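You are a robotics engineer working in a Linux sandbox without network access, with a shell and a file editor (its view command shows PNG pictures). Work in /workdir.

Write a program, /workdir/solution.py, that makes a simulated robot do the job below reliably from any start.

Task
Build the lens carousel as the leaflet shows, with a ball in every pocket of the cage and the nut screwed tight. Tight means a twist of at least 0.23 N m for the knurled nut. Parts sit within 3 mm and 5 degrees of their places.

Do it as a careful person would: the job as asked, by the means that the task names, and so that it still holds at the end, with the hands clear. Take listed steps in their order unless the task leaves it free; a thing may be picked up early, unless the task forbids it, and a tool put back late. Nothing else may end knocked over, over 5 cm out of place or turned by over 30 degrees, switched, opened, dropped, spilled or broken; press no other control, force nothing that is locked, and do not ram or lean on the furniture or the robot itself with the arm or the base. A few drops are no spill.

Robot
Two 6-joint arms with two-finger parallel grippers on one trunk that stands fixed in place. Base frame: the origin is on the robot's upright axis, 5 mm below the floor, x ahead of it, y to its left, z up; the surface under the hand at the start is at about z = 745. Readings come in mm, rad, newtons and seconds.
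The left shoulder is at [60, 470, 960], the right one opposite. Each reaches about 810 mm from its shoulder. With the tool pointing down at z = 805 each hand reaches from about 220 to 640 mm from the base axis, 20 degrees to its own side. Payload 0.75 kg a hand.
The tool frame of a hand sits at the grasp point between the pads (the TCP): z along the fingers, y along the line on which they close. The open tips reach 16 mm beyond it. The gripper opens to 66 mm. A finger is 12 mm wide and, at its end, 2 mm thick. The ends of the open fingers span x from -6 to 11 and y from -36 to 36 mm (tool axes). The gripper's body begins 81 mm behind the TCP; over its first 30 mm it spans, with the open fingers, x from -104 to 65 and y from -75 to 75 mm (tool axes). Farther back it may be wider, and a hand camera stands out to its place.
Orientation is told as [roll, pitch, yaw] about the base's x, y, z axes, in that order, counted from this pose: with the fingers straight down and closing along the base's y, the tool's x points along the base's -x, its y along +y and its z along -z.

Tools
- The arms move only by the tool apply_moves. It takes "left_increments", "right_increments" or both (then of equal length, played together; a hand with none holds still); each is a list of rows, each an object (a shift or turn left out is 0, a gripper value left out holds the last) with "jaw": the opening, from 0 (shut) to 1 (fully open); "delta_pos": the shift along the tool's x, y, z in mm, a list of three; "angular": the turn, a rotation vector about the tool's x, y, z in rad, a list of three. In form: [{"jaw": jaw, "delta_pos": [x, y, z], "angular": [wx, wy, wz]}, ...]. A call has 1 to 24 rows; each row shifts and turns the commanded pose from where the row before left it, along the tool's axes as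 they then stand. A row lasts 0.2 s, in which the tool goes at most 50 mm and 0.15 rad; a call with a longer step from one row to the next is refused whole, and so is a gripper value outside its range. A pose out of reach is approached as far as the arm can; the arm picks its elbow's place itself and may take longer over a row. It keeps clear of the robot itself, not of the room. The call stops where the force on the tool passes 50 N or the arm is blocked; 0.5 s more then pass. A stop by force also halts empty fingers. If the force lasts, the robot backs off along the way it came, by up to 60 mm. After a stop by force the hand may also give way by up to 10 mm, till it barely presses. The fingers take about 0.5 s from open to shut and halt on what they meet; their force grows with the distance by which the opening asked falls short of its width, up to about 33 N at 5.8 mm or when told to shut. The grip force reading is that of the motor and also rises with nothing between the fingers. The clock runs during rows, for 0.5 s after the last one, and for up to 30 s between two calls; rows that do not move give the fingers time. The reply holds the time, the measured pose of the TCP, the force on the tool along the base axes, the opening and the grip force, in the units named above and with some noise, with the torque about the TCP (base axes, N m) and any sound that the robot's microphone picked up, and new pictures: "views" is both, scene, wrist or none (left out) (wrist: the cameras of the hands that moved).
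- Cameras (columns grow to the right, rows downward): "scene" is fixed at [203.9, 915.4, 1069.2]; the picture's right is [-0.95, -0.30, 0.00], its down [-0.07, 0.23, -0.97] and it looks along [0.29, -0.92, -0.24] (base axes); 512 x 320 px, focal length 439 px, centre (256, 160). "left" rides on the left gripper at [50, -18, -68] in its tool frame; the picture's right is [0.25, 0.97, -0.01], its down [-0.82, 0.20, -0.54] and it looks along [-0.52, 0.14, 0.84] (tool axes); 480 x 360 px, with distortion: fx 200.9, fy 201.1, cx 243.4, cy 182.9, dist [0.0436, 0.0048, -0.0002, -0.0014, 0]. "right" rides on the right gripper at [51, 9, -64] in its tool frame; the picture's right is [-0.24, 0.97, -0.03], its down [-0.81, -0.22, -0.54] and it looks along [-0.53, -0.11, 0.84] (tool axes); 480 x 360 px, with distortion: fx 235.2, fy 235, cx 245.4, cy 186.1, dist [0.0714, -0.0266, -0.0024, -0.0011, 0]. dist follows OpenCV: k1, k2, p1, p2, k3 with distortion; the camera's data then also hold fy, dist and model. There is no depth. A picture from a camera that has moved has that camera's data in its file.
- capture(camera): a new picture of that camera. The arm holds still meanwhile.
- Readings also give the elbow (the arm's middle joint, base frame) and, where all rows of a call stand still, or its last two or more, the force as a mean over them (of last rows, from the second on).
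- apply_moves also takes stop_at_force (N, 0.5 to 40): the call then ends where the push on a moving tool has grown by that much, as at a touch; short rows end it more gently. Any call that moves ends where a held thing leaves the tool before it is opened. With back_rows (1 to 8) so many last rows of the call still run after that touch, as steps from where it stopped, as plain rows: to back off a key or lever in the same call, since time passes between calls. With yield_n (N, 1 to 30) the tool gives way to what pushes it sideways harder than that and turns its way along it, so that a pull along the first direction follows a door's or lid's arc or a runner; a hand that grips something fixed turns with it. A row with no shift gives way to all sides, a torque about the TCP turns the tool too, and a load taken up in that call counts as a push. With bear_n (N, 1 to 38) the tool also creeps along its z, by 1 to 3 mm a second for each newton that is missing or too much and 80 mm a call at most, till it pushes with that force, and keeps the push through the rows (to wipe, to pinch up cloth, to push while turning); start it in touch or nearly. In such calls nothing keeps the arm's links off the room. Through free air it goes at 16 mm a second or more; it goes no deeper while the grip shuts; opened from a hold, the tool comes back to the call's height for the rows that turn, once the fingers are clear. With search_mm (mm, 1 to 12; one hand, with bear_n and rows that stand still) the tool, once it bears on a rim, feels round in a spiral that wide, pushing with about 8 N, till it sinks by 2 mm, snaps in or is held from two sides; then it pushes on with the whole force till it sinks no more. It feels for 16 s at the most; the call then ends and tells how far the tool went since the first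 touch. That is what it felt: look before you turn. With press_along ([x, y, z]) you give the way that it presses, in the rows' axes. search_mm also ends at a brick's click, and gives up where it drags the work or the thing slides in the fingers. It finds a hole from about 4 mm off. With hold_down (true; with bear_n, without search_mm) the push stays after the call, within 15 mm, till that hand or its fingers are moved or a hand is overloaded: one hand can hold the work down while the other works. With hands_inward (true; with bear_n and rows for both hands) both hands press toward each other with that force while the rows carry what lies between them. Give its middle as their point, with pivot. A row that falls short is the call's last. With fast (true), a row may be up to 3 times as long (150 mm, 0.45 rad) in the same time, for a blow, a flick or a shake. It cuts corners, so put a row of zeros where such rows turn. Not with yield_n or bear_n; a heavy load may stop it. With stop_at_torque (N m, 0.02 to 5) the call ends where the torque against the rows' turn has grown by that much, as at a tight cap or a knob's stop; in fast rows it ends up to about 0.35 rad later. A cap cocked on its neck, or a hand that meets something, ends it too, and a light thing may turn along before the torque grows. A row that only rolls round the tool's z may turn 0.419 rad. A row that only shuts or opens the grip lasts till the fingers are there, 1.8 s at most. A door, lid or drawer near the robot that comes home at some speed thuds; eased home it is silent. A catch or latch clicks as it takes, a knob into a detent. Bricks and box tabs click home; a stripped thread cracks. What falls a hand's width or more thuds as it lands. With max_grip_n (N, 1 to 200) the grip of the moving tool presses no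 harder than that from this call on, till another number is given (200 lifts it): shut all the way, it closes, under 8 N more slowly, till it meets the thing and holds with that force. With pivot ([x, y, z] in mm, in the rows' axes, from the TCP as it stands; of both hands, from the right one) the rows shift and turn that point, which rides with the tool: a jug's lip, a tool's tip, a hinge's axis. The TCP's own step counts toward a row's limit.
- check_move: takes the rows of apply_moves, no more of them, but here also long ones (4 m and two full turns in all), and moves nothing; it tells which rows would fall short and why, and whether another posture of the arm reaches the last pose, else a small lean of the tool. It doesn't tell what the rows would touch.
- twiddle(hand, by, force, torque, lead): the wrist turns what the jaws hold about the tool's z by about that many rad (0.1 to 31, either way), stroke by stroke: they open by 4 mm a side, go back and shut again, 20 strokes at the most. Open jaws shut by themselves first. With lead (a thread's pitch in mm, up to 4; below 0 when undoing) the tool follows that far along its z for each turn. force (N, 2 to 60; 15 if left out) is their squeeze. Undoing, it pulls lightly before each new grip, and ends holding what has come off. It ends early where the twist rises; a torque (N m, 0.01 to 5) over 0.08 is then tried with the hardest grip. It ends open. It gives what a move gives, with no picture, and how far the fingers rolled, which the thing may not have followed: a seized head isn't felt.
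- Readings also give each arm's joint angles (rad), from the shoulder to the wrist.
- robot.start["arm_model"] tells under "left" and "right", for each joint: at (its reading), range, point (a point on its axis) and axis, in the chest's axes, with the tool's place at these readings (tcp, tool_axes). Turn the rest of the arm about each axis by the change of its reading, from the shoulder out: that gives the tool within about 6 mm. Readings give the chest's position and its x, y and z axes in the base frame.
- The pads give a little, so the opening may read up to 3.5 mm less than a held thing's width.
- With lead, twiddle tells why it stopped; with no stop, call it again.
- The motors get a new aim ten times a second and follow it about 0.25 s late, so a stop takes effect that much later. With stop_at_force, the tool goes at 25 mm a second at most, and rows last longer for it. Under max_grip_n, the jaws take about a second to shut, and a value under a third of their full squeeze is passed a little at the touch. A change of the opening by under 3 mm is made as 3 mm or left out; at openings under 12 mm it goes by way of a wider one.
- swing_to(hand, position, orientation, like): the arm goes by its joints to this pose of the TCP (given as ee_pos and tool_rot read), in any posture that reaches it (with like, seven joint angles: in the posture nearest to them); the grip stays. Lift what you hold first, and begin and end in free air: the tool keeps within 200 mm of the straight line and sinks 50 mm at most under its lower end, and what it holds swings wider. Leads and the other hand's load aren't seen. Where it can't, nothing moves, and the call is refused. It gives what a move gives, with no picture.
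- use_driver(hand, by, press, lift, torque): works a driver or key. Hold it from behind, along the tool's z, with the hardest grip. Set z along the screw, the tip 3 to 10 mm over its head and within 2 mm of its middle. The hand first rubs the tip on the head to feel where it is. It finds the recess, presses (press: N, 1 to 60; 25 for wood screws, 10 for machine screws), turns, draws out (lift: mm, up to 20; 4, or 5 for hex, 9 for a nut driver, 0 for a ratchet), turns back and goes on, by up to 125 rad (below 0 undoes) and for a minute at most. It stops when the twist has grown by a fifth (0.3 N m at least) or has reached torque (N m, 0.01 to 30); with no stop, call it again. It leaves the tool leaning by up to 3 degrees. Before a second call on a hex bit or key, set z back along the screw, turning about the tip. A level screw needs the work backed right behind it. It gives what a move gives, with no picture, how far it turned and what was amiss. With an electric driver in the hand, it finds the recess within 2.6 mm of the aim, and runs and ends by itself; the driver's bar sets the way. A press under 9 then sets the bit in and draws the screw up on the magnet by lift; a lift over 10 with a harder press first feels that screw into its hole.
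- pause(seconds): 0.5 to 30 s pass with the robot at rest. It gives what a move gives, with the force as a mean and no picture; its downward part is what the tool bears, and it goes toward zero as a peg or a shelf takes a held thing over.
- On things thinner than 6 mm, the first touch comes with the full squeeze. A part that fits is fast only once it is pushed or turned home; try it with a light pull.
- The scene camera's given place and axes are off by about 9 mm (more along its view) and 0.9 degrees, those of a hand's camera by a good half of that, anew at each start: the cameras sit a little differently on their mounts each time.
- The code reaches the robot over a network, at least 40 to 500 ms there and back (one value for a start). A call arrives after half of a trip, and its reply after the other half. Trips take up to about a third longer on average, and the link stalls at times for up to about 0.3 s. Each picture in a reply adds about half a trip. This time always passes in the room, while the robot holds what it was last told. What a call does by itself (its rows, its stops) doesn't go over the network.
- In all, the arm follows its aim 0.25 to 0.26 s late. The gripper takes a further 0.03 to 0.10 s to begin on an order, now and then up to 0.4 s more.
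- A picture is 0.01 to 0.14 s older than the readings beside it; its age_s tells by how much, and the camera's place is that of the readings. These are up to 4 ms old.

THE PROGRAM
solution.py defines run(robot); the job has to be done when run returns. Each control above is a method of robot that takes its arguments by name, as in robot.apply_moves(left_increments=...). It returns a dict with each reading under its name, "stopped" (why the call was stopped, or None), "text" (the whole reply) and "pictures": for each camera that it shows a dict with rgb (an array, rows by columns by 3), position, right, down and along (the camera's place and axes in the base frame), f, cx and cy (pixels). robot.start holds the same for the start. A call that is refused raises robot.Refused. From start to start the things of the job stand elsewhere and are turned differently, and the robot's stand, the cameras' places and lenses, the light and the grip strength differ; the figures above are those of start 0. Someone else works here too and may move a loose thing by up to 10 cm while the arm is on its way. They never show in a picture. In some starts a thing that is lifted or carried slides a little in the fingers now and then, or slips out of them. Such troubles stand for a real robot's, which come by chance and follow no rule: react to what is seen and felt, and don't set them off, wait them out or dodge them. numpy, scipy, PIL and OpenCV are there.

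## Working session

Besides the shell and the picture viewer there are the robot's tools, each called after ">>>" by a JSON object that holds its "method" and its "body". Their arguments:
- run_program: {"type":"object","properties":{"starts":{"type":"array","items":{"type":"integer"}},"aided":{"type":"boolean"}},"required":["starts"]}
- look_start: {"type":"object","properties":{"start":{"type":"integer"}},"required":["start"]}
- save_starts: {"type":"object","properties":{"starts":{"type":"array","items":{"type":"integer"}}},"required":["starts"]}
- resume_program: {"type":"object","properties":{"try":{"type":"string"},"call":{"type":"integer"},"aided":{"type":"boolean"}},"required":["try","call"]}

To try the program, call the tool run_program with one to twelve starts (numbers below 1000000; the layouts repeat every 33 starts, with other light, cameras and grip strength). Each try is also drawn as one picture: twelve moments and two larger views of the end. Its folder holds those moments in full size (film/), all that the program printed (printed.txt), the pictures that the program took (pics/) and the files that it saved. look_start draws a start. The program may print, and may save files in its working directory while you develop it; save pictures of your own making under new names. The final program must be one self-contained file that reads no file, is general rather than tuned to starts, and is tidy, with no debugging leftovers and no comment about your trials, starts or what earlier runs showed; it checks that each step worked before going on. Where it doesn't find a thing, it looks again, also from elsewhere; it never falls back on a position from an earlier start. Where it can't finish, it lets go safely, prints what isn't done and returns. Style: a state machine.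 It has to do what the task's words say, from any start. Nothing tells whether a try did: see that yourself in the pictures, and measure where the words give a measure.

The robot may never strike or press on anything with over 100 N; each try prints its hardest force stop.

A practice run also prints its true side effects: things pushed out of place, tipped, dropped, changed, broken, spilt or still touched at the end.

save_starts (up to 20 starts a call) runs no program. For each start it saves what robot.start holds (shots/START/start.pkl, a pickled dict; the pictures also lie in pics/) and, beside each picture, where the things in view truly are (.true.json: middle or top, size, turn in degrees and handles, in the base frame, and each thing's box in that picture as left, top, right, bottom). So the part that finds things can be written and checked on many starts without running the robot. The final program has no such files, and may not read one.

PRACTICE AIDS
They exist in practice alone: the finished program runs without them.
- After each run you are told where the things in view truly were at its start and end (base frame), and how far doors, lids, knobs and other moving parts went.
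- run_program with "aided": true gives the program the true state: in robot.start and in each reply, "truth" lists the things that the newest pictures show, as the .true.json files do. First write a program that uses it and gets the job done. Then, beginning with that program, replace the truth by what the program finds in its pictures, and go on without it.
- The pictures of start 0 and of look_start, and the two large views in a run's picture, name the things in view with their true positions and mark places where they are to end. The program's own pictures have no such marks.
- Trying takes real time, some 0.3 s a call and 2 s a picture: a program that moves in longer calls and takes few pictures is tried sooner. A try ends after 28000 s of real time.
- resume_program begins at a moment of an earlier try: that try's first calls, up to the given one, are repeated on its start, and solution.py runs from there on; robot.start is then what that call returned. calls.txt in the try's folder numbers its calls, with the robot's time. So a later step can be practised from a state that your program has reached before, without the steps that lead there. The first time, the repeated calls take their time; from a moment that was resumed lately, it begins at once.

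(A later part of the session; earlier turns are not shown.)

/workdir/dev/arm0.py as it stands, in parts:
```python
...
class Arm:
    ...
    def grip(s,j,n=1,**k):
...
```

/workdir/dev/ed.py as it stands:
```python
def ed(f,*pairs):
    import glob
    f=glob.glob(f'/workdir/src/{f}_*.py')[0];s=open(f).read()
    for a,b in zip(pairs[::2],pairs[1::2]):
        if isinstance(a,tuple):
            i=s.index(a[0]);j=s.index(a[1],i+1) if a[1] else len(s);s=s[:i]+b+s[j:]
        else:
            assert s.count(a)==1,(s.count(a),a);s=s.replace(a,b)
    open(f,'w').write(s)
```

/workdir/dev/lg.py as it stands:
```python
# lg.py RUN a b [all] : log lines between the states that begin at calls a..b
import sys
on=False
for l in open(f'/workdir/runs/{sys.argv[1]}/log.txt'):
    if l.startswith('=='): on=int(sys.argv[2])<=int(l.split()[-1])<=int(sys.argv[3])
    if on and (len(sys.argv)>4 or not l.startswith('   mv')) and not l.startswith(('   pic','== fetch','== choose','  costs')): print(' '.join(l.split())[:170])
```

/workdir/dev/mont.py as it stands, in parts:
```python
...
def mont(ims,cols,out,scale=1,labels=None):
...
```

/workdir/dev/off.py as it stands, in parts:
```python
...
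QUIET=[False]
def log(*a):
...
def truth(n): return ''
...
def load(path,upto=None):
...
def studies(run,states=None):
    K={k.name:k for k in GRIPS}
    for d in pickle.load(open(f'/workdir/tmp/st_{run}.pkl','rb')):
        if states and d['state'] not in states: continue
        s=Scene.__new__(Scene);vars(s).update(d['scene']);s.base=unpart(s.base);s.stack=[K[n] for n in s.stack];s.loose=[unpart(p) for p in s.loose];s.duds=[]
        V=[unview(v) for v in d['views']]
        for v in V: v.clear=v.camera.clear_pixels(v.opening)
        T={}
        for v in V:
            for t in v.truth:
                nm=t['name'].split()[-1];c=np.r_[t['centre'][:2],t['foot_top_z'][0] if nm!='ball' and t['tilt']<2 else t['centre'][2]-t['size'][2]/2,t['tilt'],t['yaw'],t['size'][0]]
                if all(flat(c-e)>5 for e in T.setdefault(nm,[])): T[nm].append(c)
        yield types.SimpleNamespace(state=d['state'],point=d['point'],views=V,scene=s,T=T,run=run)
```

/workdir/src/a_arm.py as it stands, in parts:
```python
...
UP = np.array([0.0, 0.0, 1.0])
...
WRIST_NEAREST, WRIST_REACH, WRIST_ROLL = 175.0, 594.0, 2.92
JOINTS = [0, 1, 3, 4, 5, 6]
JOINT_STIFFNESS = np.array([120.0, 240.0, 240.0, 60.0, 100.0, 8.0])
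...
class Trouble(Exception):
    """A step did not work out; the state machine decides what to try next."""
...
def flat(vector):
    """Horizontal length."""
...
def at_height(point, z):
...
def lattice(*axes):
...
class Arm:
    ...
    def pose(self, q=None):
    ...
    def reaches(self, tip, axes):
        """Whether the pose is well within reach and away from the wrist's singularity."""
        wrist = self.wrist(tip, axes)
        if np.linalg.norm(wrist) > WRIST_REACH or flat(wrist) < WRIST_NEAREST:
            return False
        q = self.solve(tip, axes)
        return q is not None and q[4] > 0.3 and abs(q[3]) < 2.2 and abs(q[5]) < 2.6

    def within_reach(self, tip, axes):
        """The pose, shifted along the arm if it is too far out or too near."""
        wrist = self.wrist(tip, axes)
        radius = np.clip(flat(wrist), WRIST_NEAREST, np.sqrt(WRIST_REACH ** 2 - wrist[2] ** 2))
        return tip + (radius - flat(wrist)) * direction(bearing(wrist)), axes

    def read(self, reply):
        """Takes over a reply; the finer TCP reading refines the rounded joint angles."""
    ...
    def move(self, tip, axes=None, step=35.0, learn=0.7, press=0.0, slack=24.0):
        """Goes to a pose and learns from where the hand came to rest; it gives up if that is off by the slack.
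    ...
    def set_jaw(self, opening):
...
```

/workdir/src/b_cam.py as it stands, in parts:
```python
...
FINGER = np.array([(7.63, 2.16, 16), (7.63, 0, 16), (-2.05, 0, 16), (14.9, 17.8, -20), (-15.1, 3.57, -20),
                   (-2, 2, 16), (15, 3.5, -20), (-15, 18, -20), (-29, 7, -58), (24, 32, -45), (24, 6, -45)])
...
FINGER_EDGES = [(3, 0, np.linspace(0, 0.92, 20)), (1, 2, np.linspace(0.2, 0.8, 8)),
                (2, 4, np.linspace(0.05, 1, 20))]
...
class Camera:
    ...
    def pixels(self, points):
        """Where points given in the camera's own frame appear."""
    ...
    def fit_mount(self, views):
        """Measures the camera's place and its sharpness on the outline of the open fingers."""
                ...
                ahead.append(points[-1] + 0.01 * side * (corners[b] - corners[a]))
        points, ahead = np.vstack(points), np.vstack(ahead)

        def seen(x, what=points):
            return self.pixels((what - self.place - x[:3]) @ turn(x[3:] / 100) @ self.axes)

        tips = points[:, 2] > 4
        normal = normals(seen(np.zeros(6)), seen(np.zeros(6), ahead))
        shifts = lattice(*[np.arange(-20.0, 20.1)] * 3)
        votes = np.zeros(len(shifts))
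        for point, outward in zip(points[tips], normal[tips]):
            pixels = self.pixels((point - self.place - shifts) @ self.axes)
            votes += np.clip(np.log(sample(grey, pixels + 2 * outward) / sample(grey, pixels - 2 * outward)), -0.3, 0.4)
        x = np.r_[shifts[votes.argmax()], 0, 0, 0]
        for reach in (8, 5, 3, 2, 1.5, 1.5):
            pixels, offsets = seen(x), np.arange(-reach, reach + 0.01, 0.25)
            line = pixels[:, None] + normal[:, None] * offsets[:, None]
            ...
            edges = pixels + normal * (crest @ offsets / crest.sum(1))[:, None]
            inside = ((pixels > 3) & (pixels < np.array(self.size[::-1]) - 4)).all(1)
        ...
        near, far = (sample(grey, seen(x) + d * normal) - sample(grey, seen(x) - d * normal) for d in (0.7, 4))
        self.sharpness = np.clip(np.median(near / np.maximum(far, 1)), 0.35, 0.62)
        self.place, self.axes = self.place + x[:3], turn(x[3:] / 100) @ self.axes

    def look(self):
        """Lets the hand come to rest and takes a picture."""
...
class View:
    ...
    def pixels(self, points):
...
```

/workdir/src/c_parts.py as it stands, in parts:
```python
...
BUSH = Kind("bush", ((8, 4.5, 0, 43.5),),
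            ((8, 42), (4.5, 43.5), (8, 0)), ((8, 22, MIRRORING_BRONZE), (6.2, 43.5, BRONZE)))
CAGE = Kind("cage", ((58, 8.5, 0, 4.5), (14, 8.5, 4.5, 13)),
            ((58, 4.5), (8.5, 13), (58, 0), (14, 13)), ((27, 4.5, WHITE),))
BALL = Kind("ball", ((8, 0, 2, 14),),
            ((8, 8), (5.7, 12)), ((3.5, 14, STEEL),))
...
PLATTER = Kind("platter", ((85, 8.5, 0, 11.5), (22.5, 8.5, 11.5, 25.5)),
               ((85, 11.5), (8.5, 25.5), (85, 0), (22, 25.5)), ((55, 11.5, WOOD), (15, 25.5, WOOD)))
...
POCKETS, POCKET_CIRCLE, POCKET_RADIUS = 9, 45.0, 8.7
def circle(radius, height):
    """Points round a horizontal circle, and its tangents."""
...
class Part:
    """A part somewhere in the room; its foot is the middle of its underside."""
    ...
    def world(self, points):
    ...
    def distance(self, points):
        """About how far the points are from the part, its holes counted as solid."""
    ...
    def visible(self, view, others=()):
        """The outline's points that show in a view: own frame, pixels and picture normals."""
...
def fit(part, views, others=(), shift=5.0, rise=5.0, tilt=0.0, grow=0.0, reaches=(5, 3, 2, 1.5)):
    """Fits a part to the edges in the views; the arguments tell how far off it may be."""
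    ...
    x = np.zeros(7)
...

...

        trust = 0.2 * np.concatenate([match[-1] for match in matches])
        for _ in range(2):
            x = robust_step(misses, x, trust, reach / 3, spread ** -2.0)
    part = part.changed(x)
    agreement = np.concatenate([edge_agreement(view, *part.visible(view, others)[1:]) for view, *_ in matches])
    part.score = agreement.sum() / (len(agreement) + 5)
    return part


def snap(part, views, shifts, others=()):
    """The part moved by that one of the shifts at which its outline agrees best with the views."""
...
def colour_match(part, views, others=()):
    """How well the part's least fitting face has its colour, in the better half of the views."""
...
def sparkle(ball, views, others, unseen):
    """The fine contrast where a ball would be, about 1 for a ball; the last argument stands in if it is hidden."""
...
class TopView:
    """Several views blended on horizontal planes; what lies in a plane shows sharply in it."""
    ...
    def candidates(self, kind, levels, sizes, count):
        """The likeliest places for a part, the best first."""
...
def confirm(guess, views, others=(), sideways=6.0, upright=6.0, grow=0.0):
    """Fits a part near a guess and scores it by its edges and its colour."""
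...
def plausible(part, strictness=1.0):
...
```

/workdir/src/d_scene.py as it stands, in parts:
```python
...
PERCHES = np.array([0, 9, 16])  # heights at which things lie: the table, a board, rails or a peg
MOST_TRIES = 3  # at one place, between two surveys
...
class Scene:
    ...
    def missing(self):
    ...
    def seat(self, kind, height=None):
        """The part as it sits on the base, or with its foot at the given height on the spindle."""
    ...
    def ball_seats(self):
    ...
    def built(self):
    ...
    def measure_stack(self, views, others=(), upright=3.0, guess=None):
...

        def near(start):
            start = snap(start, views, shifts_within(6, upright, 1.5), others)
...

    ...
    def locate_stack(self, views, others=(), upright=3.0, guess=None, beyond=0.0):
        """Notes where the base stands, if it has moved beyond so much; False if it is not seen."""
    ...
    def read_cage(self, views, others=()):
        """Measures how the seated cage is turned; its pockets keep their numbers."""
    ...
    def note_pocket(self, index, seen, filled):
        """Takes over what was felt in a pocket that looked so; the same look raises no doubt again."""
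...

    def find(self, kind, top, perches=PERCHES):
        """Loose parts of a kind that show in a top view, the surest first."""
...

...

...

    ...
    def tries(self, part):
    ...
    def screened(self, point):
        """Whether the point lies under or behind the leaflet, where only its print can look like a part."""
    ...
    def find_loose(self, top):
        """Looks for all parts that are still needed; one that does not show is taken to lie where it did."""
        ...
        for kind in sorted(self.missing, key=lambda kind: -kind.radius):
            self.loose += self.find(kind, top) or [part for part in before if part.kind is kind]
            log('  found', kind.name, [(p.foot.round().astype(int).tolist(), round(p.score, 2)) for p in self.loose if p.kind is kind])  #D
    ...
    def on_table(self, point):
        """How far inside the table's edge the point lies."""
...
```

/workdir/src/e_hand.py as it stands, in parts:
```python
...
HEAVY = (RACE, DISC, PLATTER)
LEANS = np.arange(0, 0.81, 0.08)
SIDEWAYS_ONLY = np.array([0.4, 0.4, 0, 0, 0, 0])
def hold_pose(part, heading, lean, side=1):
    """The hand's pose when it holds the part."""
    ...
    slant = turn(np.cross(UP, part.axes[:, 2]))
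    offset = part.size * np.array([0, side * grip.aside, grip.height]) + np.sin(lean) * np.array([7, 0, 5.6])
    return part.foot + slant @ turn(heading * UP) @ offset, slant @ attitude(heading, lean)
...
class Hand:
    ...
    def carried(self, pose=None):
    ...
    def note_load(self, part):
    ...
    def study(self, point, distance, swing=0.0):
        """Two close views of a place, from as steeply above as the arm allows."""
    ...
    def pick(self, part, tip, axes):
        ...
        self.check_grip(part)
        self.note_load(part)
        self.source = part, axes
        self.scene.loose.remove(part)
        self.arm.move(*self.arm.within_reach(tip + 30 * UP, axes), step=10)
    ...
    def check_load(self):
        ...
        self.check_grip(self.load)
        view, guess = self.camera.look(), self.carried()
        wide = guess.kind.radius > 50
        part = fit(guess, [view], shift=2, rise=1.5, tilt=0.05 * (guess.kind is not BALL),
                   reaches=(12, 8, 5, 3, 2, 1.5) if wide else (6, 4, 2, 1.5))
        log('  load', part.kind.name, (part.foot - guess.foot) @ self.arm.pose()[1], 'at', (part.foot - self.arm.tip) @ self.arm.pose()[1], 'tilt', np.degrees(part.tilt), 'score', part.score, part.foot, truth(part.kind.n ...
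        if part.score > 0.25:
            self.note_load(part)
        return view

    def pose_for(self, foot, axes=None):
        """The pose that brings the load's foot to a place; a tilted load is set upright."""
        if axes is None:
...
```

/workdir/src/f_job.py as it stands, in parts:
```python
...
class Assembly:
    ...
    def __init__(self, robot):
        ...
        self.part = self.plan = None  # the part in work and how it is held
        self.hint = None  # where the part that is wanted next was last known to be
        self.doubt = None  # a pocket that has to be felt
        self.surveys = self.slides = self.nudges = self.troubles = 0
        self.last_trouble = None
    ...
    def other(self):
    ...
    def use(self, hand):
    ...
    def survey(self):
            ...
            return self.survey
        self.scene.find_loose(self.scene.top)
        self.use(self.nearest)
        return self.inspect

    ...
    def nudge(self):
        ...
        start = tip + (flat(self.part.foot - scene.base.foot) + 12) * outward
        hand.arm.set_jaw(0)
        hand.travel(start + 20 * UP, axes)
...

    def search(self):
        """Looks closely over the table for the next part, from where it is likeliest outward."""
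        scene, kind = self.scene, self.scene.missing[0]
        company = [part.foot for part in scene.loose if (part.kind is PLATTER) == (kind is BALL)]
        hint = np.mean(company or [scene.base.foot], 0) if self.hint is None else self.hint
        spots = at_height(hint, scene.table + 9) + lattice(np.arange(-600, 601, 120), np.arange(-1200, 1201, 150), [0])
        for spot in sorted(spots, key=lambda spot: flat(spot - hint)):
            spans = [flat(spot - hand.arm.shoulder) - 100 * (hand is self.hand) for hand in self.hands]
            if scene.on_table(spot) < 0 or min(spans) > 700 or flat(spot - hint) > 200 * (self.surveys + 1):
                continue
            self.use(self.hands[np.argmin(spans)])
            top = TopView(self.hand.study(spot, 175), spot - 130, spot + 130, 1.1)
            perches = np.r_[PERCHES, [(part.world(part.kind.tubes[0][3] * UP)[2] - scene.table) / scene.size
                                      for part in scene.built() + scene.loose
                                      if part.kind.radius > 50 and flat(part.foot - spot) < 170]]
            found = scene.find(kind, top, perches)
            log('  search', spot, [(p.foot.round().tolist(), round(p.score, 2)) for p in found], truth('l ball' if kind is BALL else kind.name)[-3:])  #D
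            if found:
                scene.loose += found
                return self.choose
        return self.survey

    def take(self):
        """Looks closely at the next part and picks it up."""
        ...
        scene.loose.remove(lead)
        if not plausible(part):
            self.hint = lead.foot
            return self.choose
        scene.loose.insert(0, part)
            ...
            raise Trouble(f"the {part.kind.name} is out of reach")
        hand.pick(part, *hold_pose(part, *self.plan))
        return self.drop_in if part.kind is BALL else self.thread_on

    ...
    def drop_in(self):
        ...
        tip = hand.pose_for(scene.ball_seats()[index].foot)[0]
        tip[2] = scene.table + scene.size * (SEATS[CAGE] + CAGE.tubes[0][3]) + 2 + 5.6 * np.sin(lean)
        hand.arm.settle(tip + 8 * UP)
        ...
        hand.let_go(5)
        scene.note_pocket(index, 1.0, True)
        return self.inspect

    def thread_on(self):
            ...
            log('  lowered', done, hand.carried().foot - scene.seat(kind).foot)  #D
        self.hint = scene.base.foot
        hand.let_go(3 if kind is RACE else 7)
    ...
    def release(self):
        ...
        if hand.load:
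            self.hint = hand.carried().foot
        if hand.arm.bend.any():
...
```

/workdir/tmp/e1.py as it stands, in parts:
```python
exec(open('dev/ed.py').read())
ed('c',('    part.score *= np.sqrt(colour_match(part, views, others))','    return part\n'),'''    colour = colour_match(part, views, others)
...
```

```bash
cd /workdir && cat > tmp/e.py <<'E'
exec(open('dev/ed.py').read())
ed('a','JOINTS = [0, 1, 3','TRUNK_GAP = 233.0  # the least x of the gripper\'s body\nJOINTS = [0, 1, 3',
'''        if np.linalg.norm(wrist) > WRIST_REACH or flat(wrist) < WRIST_NEAREST:
            return False
''','''        if np.linalg.norm(wrist) > WRIST_REACH or flat(wrist) < WRIST_NEAREST or tip[0] - 105 * axes[0, 2] < TRUNK_GAP:
            return False
''','''        """The pose, shifted along the arm if it is too far out or too near."""
''','''        """The pose, shifted if it is too far out or too near the robot."""
        tip = np.r_[max(tip[0], TRUNK_GAP + 105 * axes[0, 2] + 4), tip[1:]]
''')
ed('d',('    def find(self','    def near('),'''    def find(self, kind, top, strictness, perches=PERCHES):
        """Loose parts of a kind that show in a top view, the surest first."""
        wanted = POCKETS - self.filled.sum() if kind is BALL else 1
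        known = self.built() + [part for part in self.loose if part.kind is not BALL or kind is BALL]
        guesses = top.candidates(kind, self.table + self.size * perches, [self.size], 200)
        found = []
        for guess in [guess for guess in guesses if self.may_lie(guess, known)][:400 // kind.radius]:
            part = confirm(guess, top.views, self.near(guess))
            if plausible(part, strictness) and self.may_lie(part, known):
                found.append(part)
        found.sort(key=lambda part: -part.score)
        return [part for rank, part in enumerate(found) if self.may_lie(part, found[:rank])][:wanted]

    def may_lie(self, part, others):
        """Whether a part is in the open on the table, neither in nor under another, and not tried in vain."""
        column = part.world(np.arange(min(part.kind.height, 6), 40, 3)[:, None] * UP)
        return (self.on_table(part.foot) > -5 and not self.screened(part.foot) and self.tries(part) < MOST_TRIES
                and all(other.distance(column).min() > 0 for other in others) and not self.pocketed(part))

    def pocketed(self, part):
        seats = self.ball_seats() if part.kind is BALL and CAGE in self.stack else []
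        return any(flat(part.foot - seat.foot) < 14 for seat in seats)

    def find_near(self, kind, views, spot):
        """Loose parts of a kind in close views of a spot, also on top of the wide parts there."""
        found = self.find(kind, TopView(views, spot - 120, spot + 120, 1.1), 1.0)
        for shelf in self.built() + self.loose:
            if not found and shelf.kind.radius > 50 and flat(shelf.foot - spot) < 110:
                tops = (shelf.foot[2] - self.table) / self.size + np.array(shelf.kind.tubes)[:2, 3]
                found = [part for part in self.find(kind, TopView(views, shelf.foot - 110, shelf.foot + 110, 1.1), 1.0, tops)
                         if shelf.distance(part.foot) < 3 + kind.radius / 3]
        return found

''','self.loose += self.find(kind, top) or [part for part in before if part.kind is kind]','''found = self.find(kind, top, 0.6 if kind is BALL else 0.85)
            self.loose += found or [part for part in before if part.kind is kind]''')
ed('e','LEANS = np.arange(0, 0.81, 0.08)','LEANS = 0.08 * np.r_[0:11, -2, -4]',
'offset = part.size * np.array([0, side * grip.aside, grip.height]) + np.sin(lean) * np.array([7, 0, 5.6])','offset = part.size * np.array([0, side * grip.aside, grip.height]) + [7 * np.sin(lean), 0, 5.6 * abs(np.sin(lean))]',
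('''        for _ in range(2):
            miss = arm.tip - tip''','        arm.set_jaw(0)'),'''        for _ in range(2):
            miss = arm.tip - tip
            if flat(miss) > 1.8 or abs(miss[2]) > 1.3:
                arm.move(arm.goal[0] - np.clip(miss[2], -1.5, 1.5) * UP, learn=SIDEWAYS_ONLY)
        if arm.tip[2] > tip[2] + 4.5:
            raise Trouble(f"the fingers do not get down beside the {part.kind.name}")
        if arm.tip[2] > arm.goal[0][2] + 3.5:
            arm.move(at_height(tip, arm.tip[2] + 0.5), learn=0)
''','''        self.note_load(part)
        self.source''','''        self.note_load(part)
        self.load.foot[1] = (part.foot - tip) @ axes[:, 1]  # the jaws have centred it
        self.source''',
('''        view, guess = self.camera.look(), self.carried()''',"        log('  load'"),'''        view, guess = self.camera.look(), self.carried()

        def near(start):
            return fit(start, [view], shift=2, rise=1.5, tilt=0.05 * (guess.kind is not BALL),
                       reaches=(12, 8, 5, 3, 2, 1.5) if guess.kind.radius > 50 else (6, 4, 2, 1.5))

        part = near(guess)
        if part.score < 0.35 and guess.kind is not BALL:
            slides = lattice(np.arange(-7, 7.1, 0.7), [0], np.arange(-3, 6.1, 1.5)) @ self.arm.pose()[1].T
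            part = max(part, near(snap(guess, [view], slides)), key=lambda part: part.score)
''')
ed('f',('    def search(self)','    def take(self)'),'''    def search(self):
        """Looks closely for the next part at the likeliest spot that has not been searched yet."""
        scene, kind = self.scene, self.scene.missing[0]
        company = [part.foot for part in scene.loose + self.taken if (part.kind in (BALL, PLATTER)) == (kind is BALL)]
        hint = np.mean(company or [scene.base.foot], 0) if self.hint is None else self.hint
        spots = at_height(hint, scene.table + 9) + lattice(np.arange(-550, 551, 110), np.arange(-1120, 1121, 140), [0])
        for spot in sorted(spots, key=lambda spot: flat(spot - hint)):
            spans = [flat(spot - hand.arm.shoulder) - 100 * (hand is self.hand) for hand in self.hands]
            if (scene.on_table(spot) > 0 and min(spans) < 700 and flat(spot - hint) < 150 + 200 * self.surveys
                    and all(flat(spot - other) > 50 for other in self.searched)):
                self.searched.append(spot)
                self.use(self.hands[np.argmin(spans)])
                scene.loose += scene.find_near(kind, self.hand.study(spot, 175), spot)
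                log('  search', spot, [(p.foot.round().tolist(), round(p.score, 2)) for p in scene.loose if p.kind is kind], truth('l ball' if kind is BALL else kind.name)[-3:])  #D
                return self.choose
        return self.survey

    def search_from(self, hint):
        """Has the next search begin anew, at a given place or among the other parts."""
        self.hint, self.searched = hint, []

''','''        self.hint = None  # where the part that is wanted next was last known to be
''','''        self.hint = None  # where the part that is wanted next was last known to be
        self.searched, self.taken = [], []  # the spots where it has been sought, and the parts as they were picked up
''','''            self.hint = None
            if kind is CAGE''','''            self.search_from(None)
            if kind is CAGE''','''        if not plausible(part):
            self.hint = lead.foot
''','''        if not plausible(part) or scene.pocketed(part):
            if plausible(lead, 1.5 if lead.kind is BALL else 1.1) and not self.searched:
                self.search_from(lead.foot)
''','''        hand.pick(part, *hold_pose(part, *self.plan))
''','''        self.search_from(part.foot)
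        hand.pick(part, *hold_pose(part, *self.plan))
        self.taken.append(part)
''','self.hint = scene.base.foot','self.search_from(scene.base.foot)','self.hint = hand.carried().foot','self.search_from(hand.carried().foot)',
'''        scene.note_pocket(index, 1.0, True)
''','''        scene.note_pocket(index, 1.0, True)
        self.search_from(None)
''','2 + 5.6 * np.sin(lean)','2 + 5.6 * abs(np.sin(lean))','''        self.scene.find_loose(self.scene.top)
''','''        self.scene.find_loose(self.scene.top)
        self.search_from(self.hint)
''')
E
python tmp/e.py; sed -i 's/s.duds=\[\]/s.tried=[]/' dev/off.py; cat > tmp/se.py <<'E'
exec(open('dev/off.py').read());QUIET[0]=True
for run in sys.argv[1:]:
    n=0;print(run,end=': ');t0=time.time()
    for d in studies(run,['search','inspect']):
        s=d.scene
        if d.state=='inspect':
            if 'base' in d.T: off=s.base.foot-d.T['base'][0][:3];b=d.T['base'][0]
            continue
        k=s.missing[0];n+=1
        if n>(40 if k is BALL else 8): break
        F=s.find_near(k,d.views,d.point);T=[t[:3]+off for t in d.T.get(k.name,[]) if k is not BALL or abs(flat(t-b)-45)>6]
        for p in F:
            e=min([flat(t-p.foot) for t in T]+[99]);print(f'{p.score:.2f}'+(f'!{d.views[0].call}{(p.foot-d.point).astype(int).tolist()}' if e>8 else ''),end=' ')
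        for t in T:
            if abs(t-d.point)[:2].max()<90 and all(flat(t-p.foot)>8 for p in F): print(f'MISS{d.views[0].call}',(t-d.point).astype(int).tolist(),end=' ')
    print('n',n,round((time.time()-t0)/max(n,1),1))
E
export OMP_NUM_THREADS=1; (python tmp/se.py 022_start33 022_start47 022_start50 021_start37 > tmp/o1 2>&1 & python tmp/se.py 022_start41 022_start51 022_start49 021_start41 > tmp/o2 2>&1; wait); cat tmp/o1 tmp/o2
```

```text
022_start33: 0.29!430[89, 123, 9] 0.33 n 25 1.3
022_start47: 0.32!416[83, -93, -14] 0.27!416[61, -78, 14] 0.36!505[123, 131, 0] 0.31!542[99, 123, -16] 0.28!892[99, 56, 0] 0.50 n 28 1.5
022_start50: MISS426 [2, -42, 0] MISS434 [-10, 1, 0] n 3 1.0
021_start37: Traceback (most recent call last):
  File "/workdir/tmp/se.py", line 11, in <module>
    F=s.find_near(k,d.views,d.point);T=[t[:3]+off for t in d.T.get(k.name,[]) if k is not BALL or abs(flat(t-b)-45)>6]
  File "/workdir/src/d_scene.py", line 161, in find_near
    found = self.find(kind, TopView(views, spot - 120, spot + 120, 1.1), 1.0)
  File "/workdir/src/d_scene.py", line 143, in find
    part = confirm(guess, top.views, self.near(guess))
  File "/workdir/src/c_parts.py", line 360, in confirm
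    part.score *= colour ** 2 * min(1, sparkle(part, views[-3:], others, 1.0) / 0.8)
                                       ~~~~~~~^^^^^^^^^^^^^^^^^^^^^^^^^^^^^^^
  File "/workdir/src/c_parts.py", line 265, in sparkle
    values.append(np.median(abs(ripple[flat(grid) < 4.4])) / (1.6 * view.camera.sharpness ** 3))
                                                                    ^^^^^^^^^^^^^^^^^^^^^
AttributeError: 'Camera' object has no attribute 'sharpness'
022_start41: 0.35!367[29, 103, -6] 0.35!391[3, 47, -2] 0.37 MISS469 [11, 16, -1] 0.33 MISS483 [-1, 0, -1] 0.26 n 17 0.7
022_start51: n 25 0.9
022_start49: 0.37 n 9 0.3
021_start41: Traceback (most recent call last):
  File "/workdir/tmp/se.py", line 11, in <module>
    F=s.find_near(k,d.views,d.point);T=[t[:3]+off for t in d.T.get(k.name,[]) if k is not BALL or abs(flat(t-b)-45)>6]
  File "/workdir/src/d_scene.py", line 161, in find_near
    found = self.find(kind, TopView(views, spot - 120, spot + 120, 1.1), 1.0)
  File "/workdir/src/d_scene.py", line 143, in find
    part = confirm(guess, top.views, self.near(guess))
  File "/workdir/src/c_parts.py", line 360, in confirm
    part.score *= colour ** 2 * min(1, sparkle(part, views[-3:], others, 1.0) / 0.8)
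                                       ~~~~~~~^^^^^^^^^^^^^^^^^^^^^^^^^^^^^^^
  File "/workdir/src/c_parts.py", line 265, in sparkle
    values.append(np.median(abs(ripple[flat(grid) < 4.4])) / (1.6 * view.camera.sharpness ** 3))
                                                                    ^^^^^^^^^^^^^^^^^^^^^
AttributeError: 'Camera' object has no attribute 'sharpness'
```

```bash
cd /workdir && python dev/lg.py 022_start51 800 925 | grep 'close ball\|search \[\|grip ball\|!!\|pockets' | cut -c1-150; cat > tmp/se2.py <<'E'
exec(open('dev/off.py').read());QUIET[0]=True
ims=[];lab=[]
for run,calls in (('022_start50',(426,434)),('022_start41',(469,483,391))):
    for d in studies(run,['search','inspect']):
        s=d.scene
        if d.state=='inspect':
            if 'base' in d.T: off=s.base.foot-d.T['base'][0][:3]
            continue
        if d.views[0].call not in calls: continue
        t=min([t[:3]+off for t in d.T['ball']],key=lambda t:flat(t-d.point))
        if d.views[0].call==391: t=d.point+[3,47,-2]
        p=confirm(Part(BALL,t,s.size),d.views,[]);print(run,d.views[0].call,p.foot-t,round(p.score,2),colour_match(p,d.views),sparkle(p,d.views,[],-1),s.may_lie(p,s.built()+s.loose),[round(c.score,2) for c in TopView(d.views,t-8,t+8,1.1).candidates(BALL,s.table+PERCHES,[s.size],3)])
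        for v in d.views:
            x,y=v.pixels(t+8*UP);ims.append(cv2.getRectSubPix(v.rgb[...,::-1].copy(),(70,70),(x,y)));lab.append(v.call)
mont(ims,5,'tmp/m.png',3,lab)
E
python tmp/se2.py
```

```text
search [586.6 217.3 757.8] [] [(406, 86, 776, 154, 151), (449, 22, 776, 37, -18), (452, 52, 776, 102, -122)]
search [466.6 217.3 757.8] [([374.0, 145.0, 771.0], 0.13)] [(406, 86, 776, 154, 151), (449, 22, 776, 37, -18), (452, 52, 776, 102, -122)]
close ball [367.8 136.8 768.2] d [-6.1 -7.9 -2.7] 0.0 0.02 lead 0.13 [(406, 86, 776, 154, 151)]
search [373.8 144.7 757.8] [([361.0, 61.0, 782.0], 0.42)] [(406, 86, 776, 154, 151), (449, 22, 776, 37, -18), (452, 52, 776, 102, -122)]
close ball [364.8 59.3 788.2] d [ 4.2 -1.5 6.6] 0.0 0.26 lead 0.42 [(365, 48, 776, 124, -86)]
grip ball -15.41 e [-0.2 -0.1 -0.4]
!! TROUBLE the ball is not in the fingers
pockets 283* 322* 391* 39 346* 323* 318* 238* 268*
close ball [363.8 51.4 780.3] d [-1. -7.9 -7.9] 0.0 0.27 lead 0.26 [(365, 48, 776, 124, -86)]
grip ball -15.41 e [0.8 1.1 0.1]
!! TROUBLE the ball is not in the fingers
pockets 297* 361* 366* 34 366* 332* 320* 250* 293*
close ball [367.4 47.7 771.9] d [ 3.6 -3.7 -8.4] 0.0 0.51 lead 0.27 [(365, 48, 776, 124, -86)]
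grip ball -2.01 e [-0. -1.1 0.3]
pockets 268* 351* 432* 432* 39 325* 324* 285* 290*
grip ball -15.41 e [0.4 0.1 0.8]
pockets 282* 351* 391* 410* 38 273* 308* 262* 314*
search [373.8 144.7 757.7] [([429.0, 87.0, 781.0], 0.38)] [(408, 85, 776, 140, 150), (449, 21, 776, 35, -20), (453, 51, 776, 96, -133)]
close ball [437. 79.9 776.8] d [ 8.4 -6.8 -4.4] 0.0 0.44 lead 0.38 [(437, 75, 776, 121, 131)]
grip ball -15.41 e [1.7 0.4 0.5]
!! TROUBLE the ball is not in the fingers
pockets 280* 337* 391* 346* 36 269* 261* 194* 240*
close ball [438.3 74.8 768.4] d [ 1.3 -5.2 -8.4] 0.0 0.55 lead 0.44 [(436, 75, 776, 109, 157)]
grip ball -1.31 e [-0.1 -1.2 0.5]
pockets 267* 50 367* 412* 348* 297* 312* 231* 287*
022_start50 426 [ 4.8  0.9 -7.2] 0.23 1.0 0.63079375 True [np.float64(0.56), np.float64(0.55), np.float64(0.52)]
022_start50 434 [ 3.   1.2 -5.2] 0.25 1.0 0.6713094 True [np.float64(0.57), np.float64(0.56), np.float64(0.49)]
022_start41 391 [ 1.6  1.8 -3.9] 0.37 0.8858870989290122 2.168258 True [np.float64(0.54), np.float64(0.5), np.float64(0.4)]
022_start41 469 [-3.9 -3.5 -5.7] 0.0 0.20214951423128316 0.2725563 True [np.float64(0.53), np.float64(0.41), np.float64(0.33)]
022_start41 483 [-4.3 -4.5 -5.4] 0.0 0.10741112202146688 0.21803515 True [np.float64(0.51), np.float64(0.5), np.float64(0.43)]
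```

View /workdir/tmp/m.png

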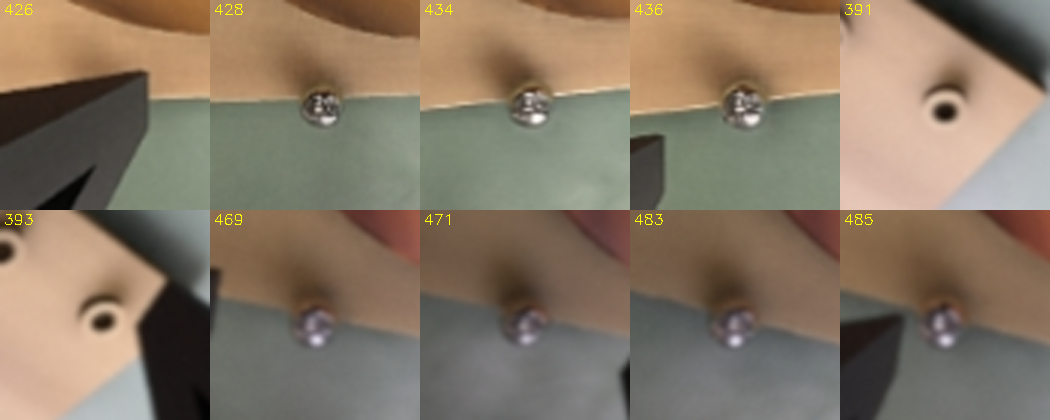

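```bash
cd /workdir && grep  '^mount\|^calib' runs/022*/log.txt | cut -c15- | awk '{$1=$1};1' | cut -c1-190; for s in 33 36 41 44 46 47 48 49 50 51; do grep '  pockets' runs/022_start$s/log.txt | sed -n 5p; done; cat >> tmp/se2.py <<'E'
ims=[];lab=[]
for run,calls in (('022_start50',(434,)),('022_start41',(469,))):
    for d in studies(run,['search','inspect']):
        s=d.scene
        if d.state=='inspect':
            if 'base' in d.T: off=s.base.foot-d.T['base'][0][:3]
            continue
        if d.views[0].call not in calls: continue
        t=min([t[:3]+off for t in d.T['ball']],key=lambda t:flat(t-d.point))
        c=TopView(d.views,t-30,t+30,1.1).candidates(BALL,s.table+PERCHES,[s.size],3)[0];p=confirm(c,d.views,[]);q=fit(c,d.views,shift=2,rise=2,reaches=(2,1.5));print(c.foot-t,c.score,p.foot-t,p.score,q.foot-t,q.score,colour_match(q,d.views),sparkle(q,d.views,[],-1))
        for v in d.views:
            o=v.pixels(t+8*UP);im=cv2.resize(cv2.getRectSubPix(v.rgb[...,::-1].copy(),(41,41),tuple(o)),None,fx=7,fy=7,interpolation=cv2.INTER_CUBIC)
            for part,col in ((p,(0,0,255)),(q,(0,255,0))):
                for x in part.visible(v)[1]: cv2.circle(im,tuple(((x-o+20.5)*7).astype(int)),1,col,-1)
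            ims.append(im)
mont(ims,4,'tmp/m.png',1)
E
python tmp/se2.py | tail -2
```

```text
33/log.txt:mount right [-9.3 4.2 16.4 0.6 -0.2 0.4] 0.06 0.91
33/log.txt:mount left [ 4.1 -6.8 -7.5 -0.5 -0.3 0.1] 0.05 1.0
33/log.txt:calib [ 0.9 0.6 -0.1 -2. 0.2 7.6 0.2 0.5 0.3 1. 0.4 0.2 -2.8 -0.1 -2.9 -0.2 -0.5 -0.3] [(305, 157), (531, 264), (657, 365)] 0.62
36/log.txt:mount right [ 8.2 1.5 -5.9 -0. -0.7 0.5] 0.06 1.0
36/log.txt:mount left [-3.1 -0.4 -5.7 -0.5 -0.4 -0.2] 0.04 1.0
36/log.txt:calib [ 0.2 0.3 -0.7 -4.6 7.7 3.7 -0.8 0.1 -2. -0.4 0.5 -0.5 4.7 1.8 0.9 0.8 -0.1 2. ] [(586, 377), (721, 422), (422, 203)] 0.67
41/log.txt:mount right [-8. 2.4 6.3 -0.6 0.2 0.3] 0.06 1.0
41/log.txt:mount left [-1.6 -5.7 -1.2 -0.6 -0.7 -0.4] 0.07 1.0
41/log.txt:calib [-1.1 -0.7 0.6 1. 2.4 -3.9 0.8 -0.3 -0.5 -0.5 -0.1 -0.7 3.6 -0.3 2.2 -0.8 0.3 0.5] [(464, 322), (679, 479), (494, 273)] 0.59
44/log.txt:mount right [ 6.4 4. 3.4 -0.7 0.1 -0.3] 0.07 0.86
44/log.txt:mount left [-0.3 2.8 -0.5 0.4 0.6 -0.7] 0.07 0.91
44/log.txt:calib [-1.4 -0.3 0.3 3.2 5. -3.7 3. 1.9 0.4 1.2 0.1 0.3 -3.4 0.5 -0.1 -3. -1.9 -0.4] [(281, 191), (361, 70), (729, 450)] 0.78
46/log.txt:mount right [ -3. 1.7 -11. 1. -0. -0. ] 0.08 1.0
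46/log.txt:mount left [-3.1 2.9 -1.6 -0.5 0.5 0.5] 0.05 1.0
46/log.txt:calib [-0.5 -0.6 0.8 -2.1 4.3 0.1 0.1 -1.6 -0.9 -0.3 -0.5 0.7 4.6 -1.1 -5.5 -0.1 1.6 0.9] [(390, 189), (808, 542), (590, 338)] 0.64
47/log.txt:mount right [-0.8 6.7 1.9 -0.8 -1.5 -0.7] 0.09 0.96
47/log.txt:mount left [ 4. -5.3 -5.6 0.1 -0.4 1.1] 0.06 1.0
47/log.txt:calib [ 0.8 0.2 -0.8 -1.5 -0.7 -1.9 -0.3 1.2 0.8 0.6 0.1 -1. -3.4 1.7 -5.8 0.3 -1.2 -0.8] [(490, 316), (952, 622), (871, 520)] 0.66
48/log.txt:mount right [-2.8 -1.7 -5.6 -1.3 0.5 0.5] 0.08 1.0
48/log.txt:mount left [ 0.7 -0.3 6.7 -0.5 -1.1 0.4] 0.06 1.0
48/log.txt:calib [ 0.5 0.2 1.4 -3.5 -0. 2.5 -3.4 -1. -1.2 -2.4 0.2 0.7 8.8 1.5 -4.1 3.4 1. 1.2] [(546, 368), (873, 565), (524, 265)] 0.64
49/log.txt:mount right [-4. 0.4 2.8 0.3 -0.2 0.4] 0.04 0.99
49/log.txt:mount left [-1.5 -1. -1.2 -0.2 -0.9 -1.5] 0.05 0.97
49/log.txt:calib [-1.1 -1. -0.5 5. -1.3 -3.9 -0.6 0.3 0.3 -1.6 -1.3 -0.3 2. 2.1 6.7 0.6 -0.3 -0.3] [(504, 311), (839, 559), (697, 485)] 0.64
50/log.txt:mount right [-2.6 -6.3 -0.7 0.8 -0.2 0.1] 0.08 0.95
50/log.txt:mount left [-2.9 -2.3 -6.4 0.2 -1. -0.9] 0.07 0.95
50/log.txt:calib [ 0.5 0.7 -0.9 -0.8 0.2 0.1 0.8 -0.4 -0.8 1.1 0.3 0.6 -2.7 -2.7 -0.8 -0.8 0.4 0.8] [(707, 520), (1118, 744), (551, 307)] 0.63
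51/log.txt:mount right [ 1. 4.7 2. -0.8 -0. -0.8] 0.05 1.0
51/log.txt:mount left [-18.2 0.9 9.4 -0.6 -1.2 0.3] 0.12 0.82
51/log.txt:calib [-0.6 0.2 -0.1 1.6 -2.3 1.9 -2.3 -0.1 -2.1 -2.5 0.7 0.5 6.1 -0.2 -1.2 2.3 0.1 2.1] [(553, 324), (884, 606), (794, 567)] 0.74
  pockets 118* 14 10 10 9 109* 111* 76* 74*
  pockets 117* 102* 10 13 11 10 121* 93* 113*
  pockets 94* 102* 22 21 31 23 159* 124* 71*
  pockets 79* 76* 8 10 11 11 119* 90* 56*
  pockets 81* 104* 6 7 6 9 87* 62* 72*
  pockets 98* 16 18 16 14 149* 89* 69* 102*
  pockets 92* 89* 12 7 7 7 106* 83* 79*
  pockets 106* 74* 16 16 16 16 132* 125* 114*
  pockets 61* 5 7 7 6 5 5 40* 53*
  pockets 59 57 41 51 47 37 48 217* 262*
[ 6.3  0.8 -9.6] 0.3015277003720084 [ 3.5  0.7 -6. ] 0.214463174423706 [  5.8   0.8 -10.2] 0.23947687 1.0 0.6406467
[ 4.1 -0.3  1.7] 0.2731378660490562 [ 3.3 -0.4  0.6] 0.20562510192394257 [ 3.7 -0.4  1.1] 0.1952715 1.0 0.9197916
```

View /workdir/tmp/m.png

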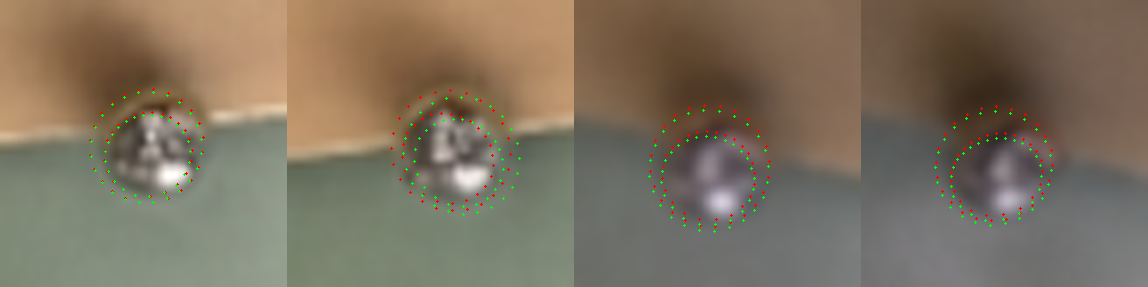

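```bash
cd /workdir && cat > tmp/mt.py <<'E'
exec(open('dev/off.py').read())
ims=[]
for run,s in (('022_start51','left'),('022_start50','left')):
    arms,cams,V,T=load(run,22);c=cams[s];V=[v for v in V if 0<v.call<=38 and v.camera is c];c.fit_mount(V);print(c.sharpness,c.place,c.focus)
    im=cv2.resize(np.mean([v.rgb for v in V],0)[...,::-1].astype(np.uint8),None,fx=1.3,fy=1.3);im=cv2.convertScaleAbs(im,alpha=1.6)
    for side in (-1,1):
        k=(FINGER+[0,V[0].opening/2,0])*[1,side,1]
        for a,b,sh in FINGER_EDGES:
            for x in c.pixels((k[a]+np.outer(sh,k[b]-k[a])-c.place)@c.axes): cv2.circle(im,tuple((x*1.3).round().astype(int)),1,(0,0,255),-1)
    ims.append(im)
mont(ims,2,'tmp/m.png')
E
python tmp/mt.py
```

```text
mount left [-18.2   0.9   9.4  -0.6  -1.2   0.3] 0.12 0.82
0.39496833 [ 30.6  -6.8 -53.2] [253.3 252.6]
mount left [-2.9 -2.3 -6.4  0.2 -1.  -0.9] 0.07 0.95
0.6042012 [ 50.2  -9.9 -69.4] [193.3 193.1]
```

View /workdir/tmp/m.png

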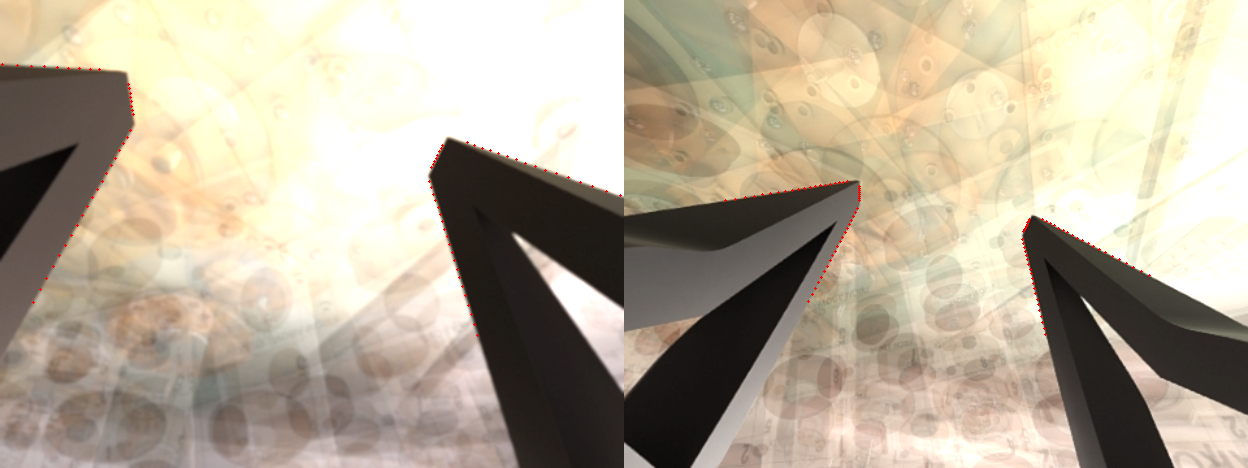

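```bash
cd /workdir && cat > tmp/e.py <<'E'
exec(open('dev/ed.py').read())
ed('b','np.clip(np.median(near / np.maximum(far, 1)), 0.35, 0.62)','np.clip(np.percentile((near / np.maximum(far, 1))[inside], 70), 0.35, 0.7)','np.arange(-20.0, 20.1)','np.arange(-28.0, 28.1)')
E
python tmp/e.py; (OMP_NUM_THREADS=1 python dev/dump.py 022_start46 022_start44 & OMP_NUM_THREADS=1 python dev/dump.py 022_start48 022_start36; wait) >/dev/null; cat > tmp/sh.py <<'E'
exec(open('dev/off.py').read());QUIET[0]=True
X=[]
for run in '021_start34 021_start35 021_start37 021_start45'.split()+[f'022_start{s}' for s in (33,36,41,44,46,47,48,49,50,51)]:
    arms,cams,V,T=load(run,22);c=cams['left'];V=[v for v in V if 0<v.call<=38 and v.camera is c];c.fit_mount(V);full=[];emp=[];loose=[]
    for d in studies(run,['inspect','take']):
        s=d.scene
        if s.missing[:1]!=[BALL] or d.views[0].side!='left': continue
        for v in d.views: v.camera.sharpness=(1/1.6)**(1/3)
        if d.state=='take':
            p=confirm(Part(BALL,d.point-7*UP,s.size),d.views,[],7.5,6)
            if p.score>.08: loose.append(sparkle(p,d.views,[],np.nan))
            continue
        if not s.locate_stack(d.views): continue
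        s.read_cage(d.views)
        for b,f in zip(s.ball_seats(),s.filled): (full if f else emp).append(sparkle(b,d.views,[s.base,s.seat(BUSH)],np.nan))
    X.append((c.sharpness,c.focus[0],np.nanmedian(full),np.nanpercentile(full,3),np.nanpercentile(emp,95),np.nanmedian(loose),np.mean([v.level for v in V])))
X=np.array(X);A=np.c_[np.ones(len(X)),np.log(X[:,0]/.6),np.log(X[:,1]/220)];w=np.linalg.lstsq(A,np.log(X[:,2]),rcond=None)[0];np.set_printoptions(precision=2);print(np.exp(w[0]),w[1:]);print(np.c_[X,X[:,2:6]/np.exp(A@w)[:,None]])
E
OMP_NUM_THREADS=1 python tmp/sh.py
```

```text
0.3020437155596726 [1.32 2.5 ]
[[  0.58 201.1    0.25   0.19   0.05   0.32 166.04   1.09   0.84   0.23   1.42]
 [  0.64 231.9    0.35   0.13   0.07   0.41 129.6    0.92   0.33   0.17   1.09]
 [  0.6  232.     0.35   0.25   0.07   0.43 154.57   1.02   0.73   0.2    1.25]
 [  0.63 226.2    0.36   0.27   0.07   0.47 168.18   1.02   0.77   0.2    1.34]
 [  0.61 234.3    0.35   0.25   0.05   0.48 159.47   0.98   0.68   0.14   1.33]
 [  0.55 239.7    0.29   0.21   0.04   0.39 151.62   0.85   0.61   0.12   1.16]
 [  0.42 203.9    0.12   0.07   0.04   0.22 128.15   0.77   0.47   0.23   1.4 ]
 [  0.62 214.1    0.27   0.2    0.06   0.32 141.94   0.93   0.67   0.2    1.1 ]
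 [  0.58 195.     0.24   0.17   0.04   0.37 136.6    1.12   0.77   0.2    1.73]
 [  0.61 212.4    0.32   0.21   0.06   0.43 160.07   1.11   0.74   0.21   1.51]
 [  0.65 226.4    0.35   0.28   0.09   0.45 137.89   0.98   0.77   0.24   1.24]
 [  0.52 209.1    0.26   0.17   0.05   0.37 183.93   1.17   0.77   0.22   1.71]
 [  0.62 193.3    0.22   0.14   0.04   0.37 153.32   0.96   0.6    0.15   1.61]
 [  0.41 253.3    0.31   0.22   0.06   0.38 171.93   1.19   0.84   0.22   1.48]]
```

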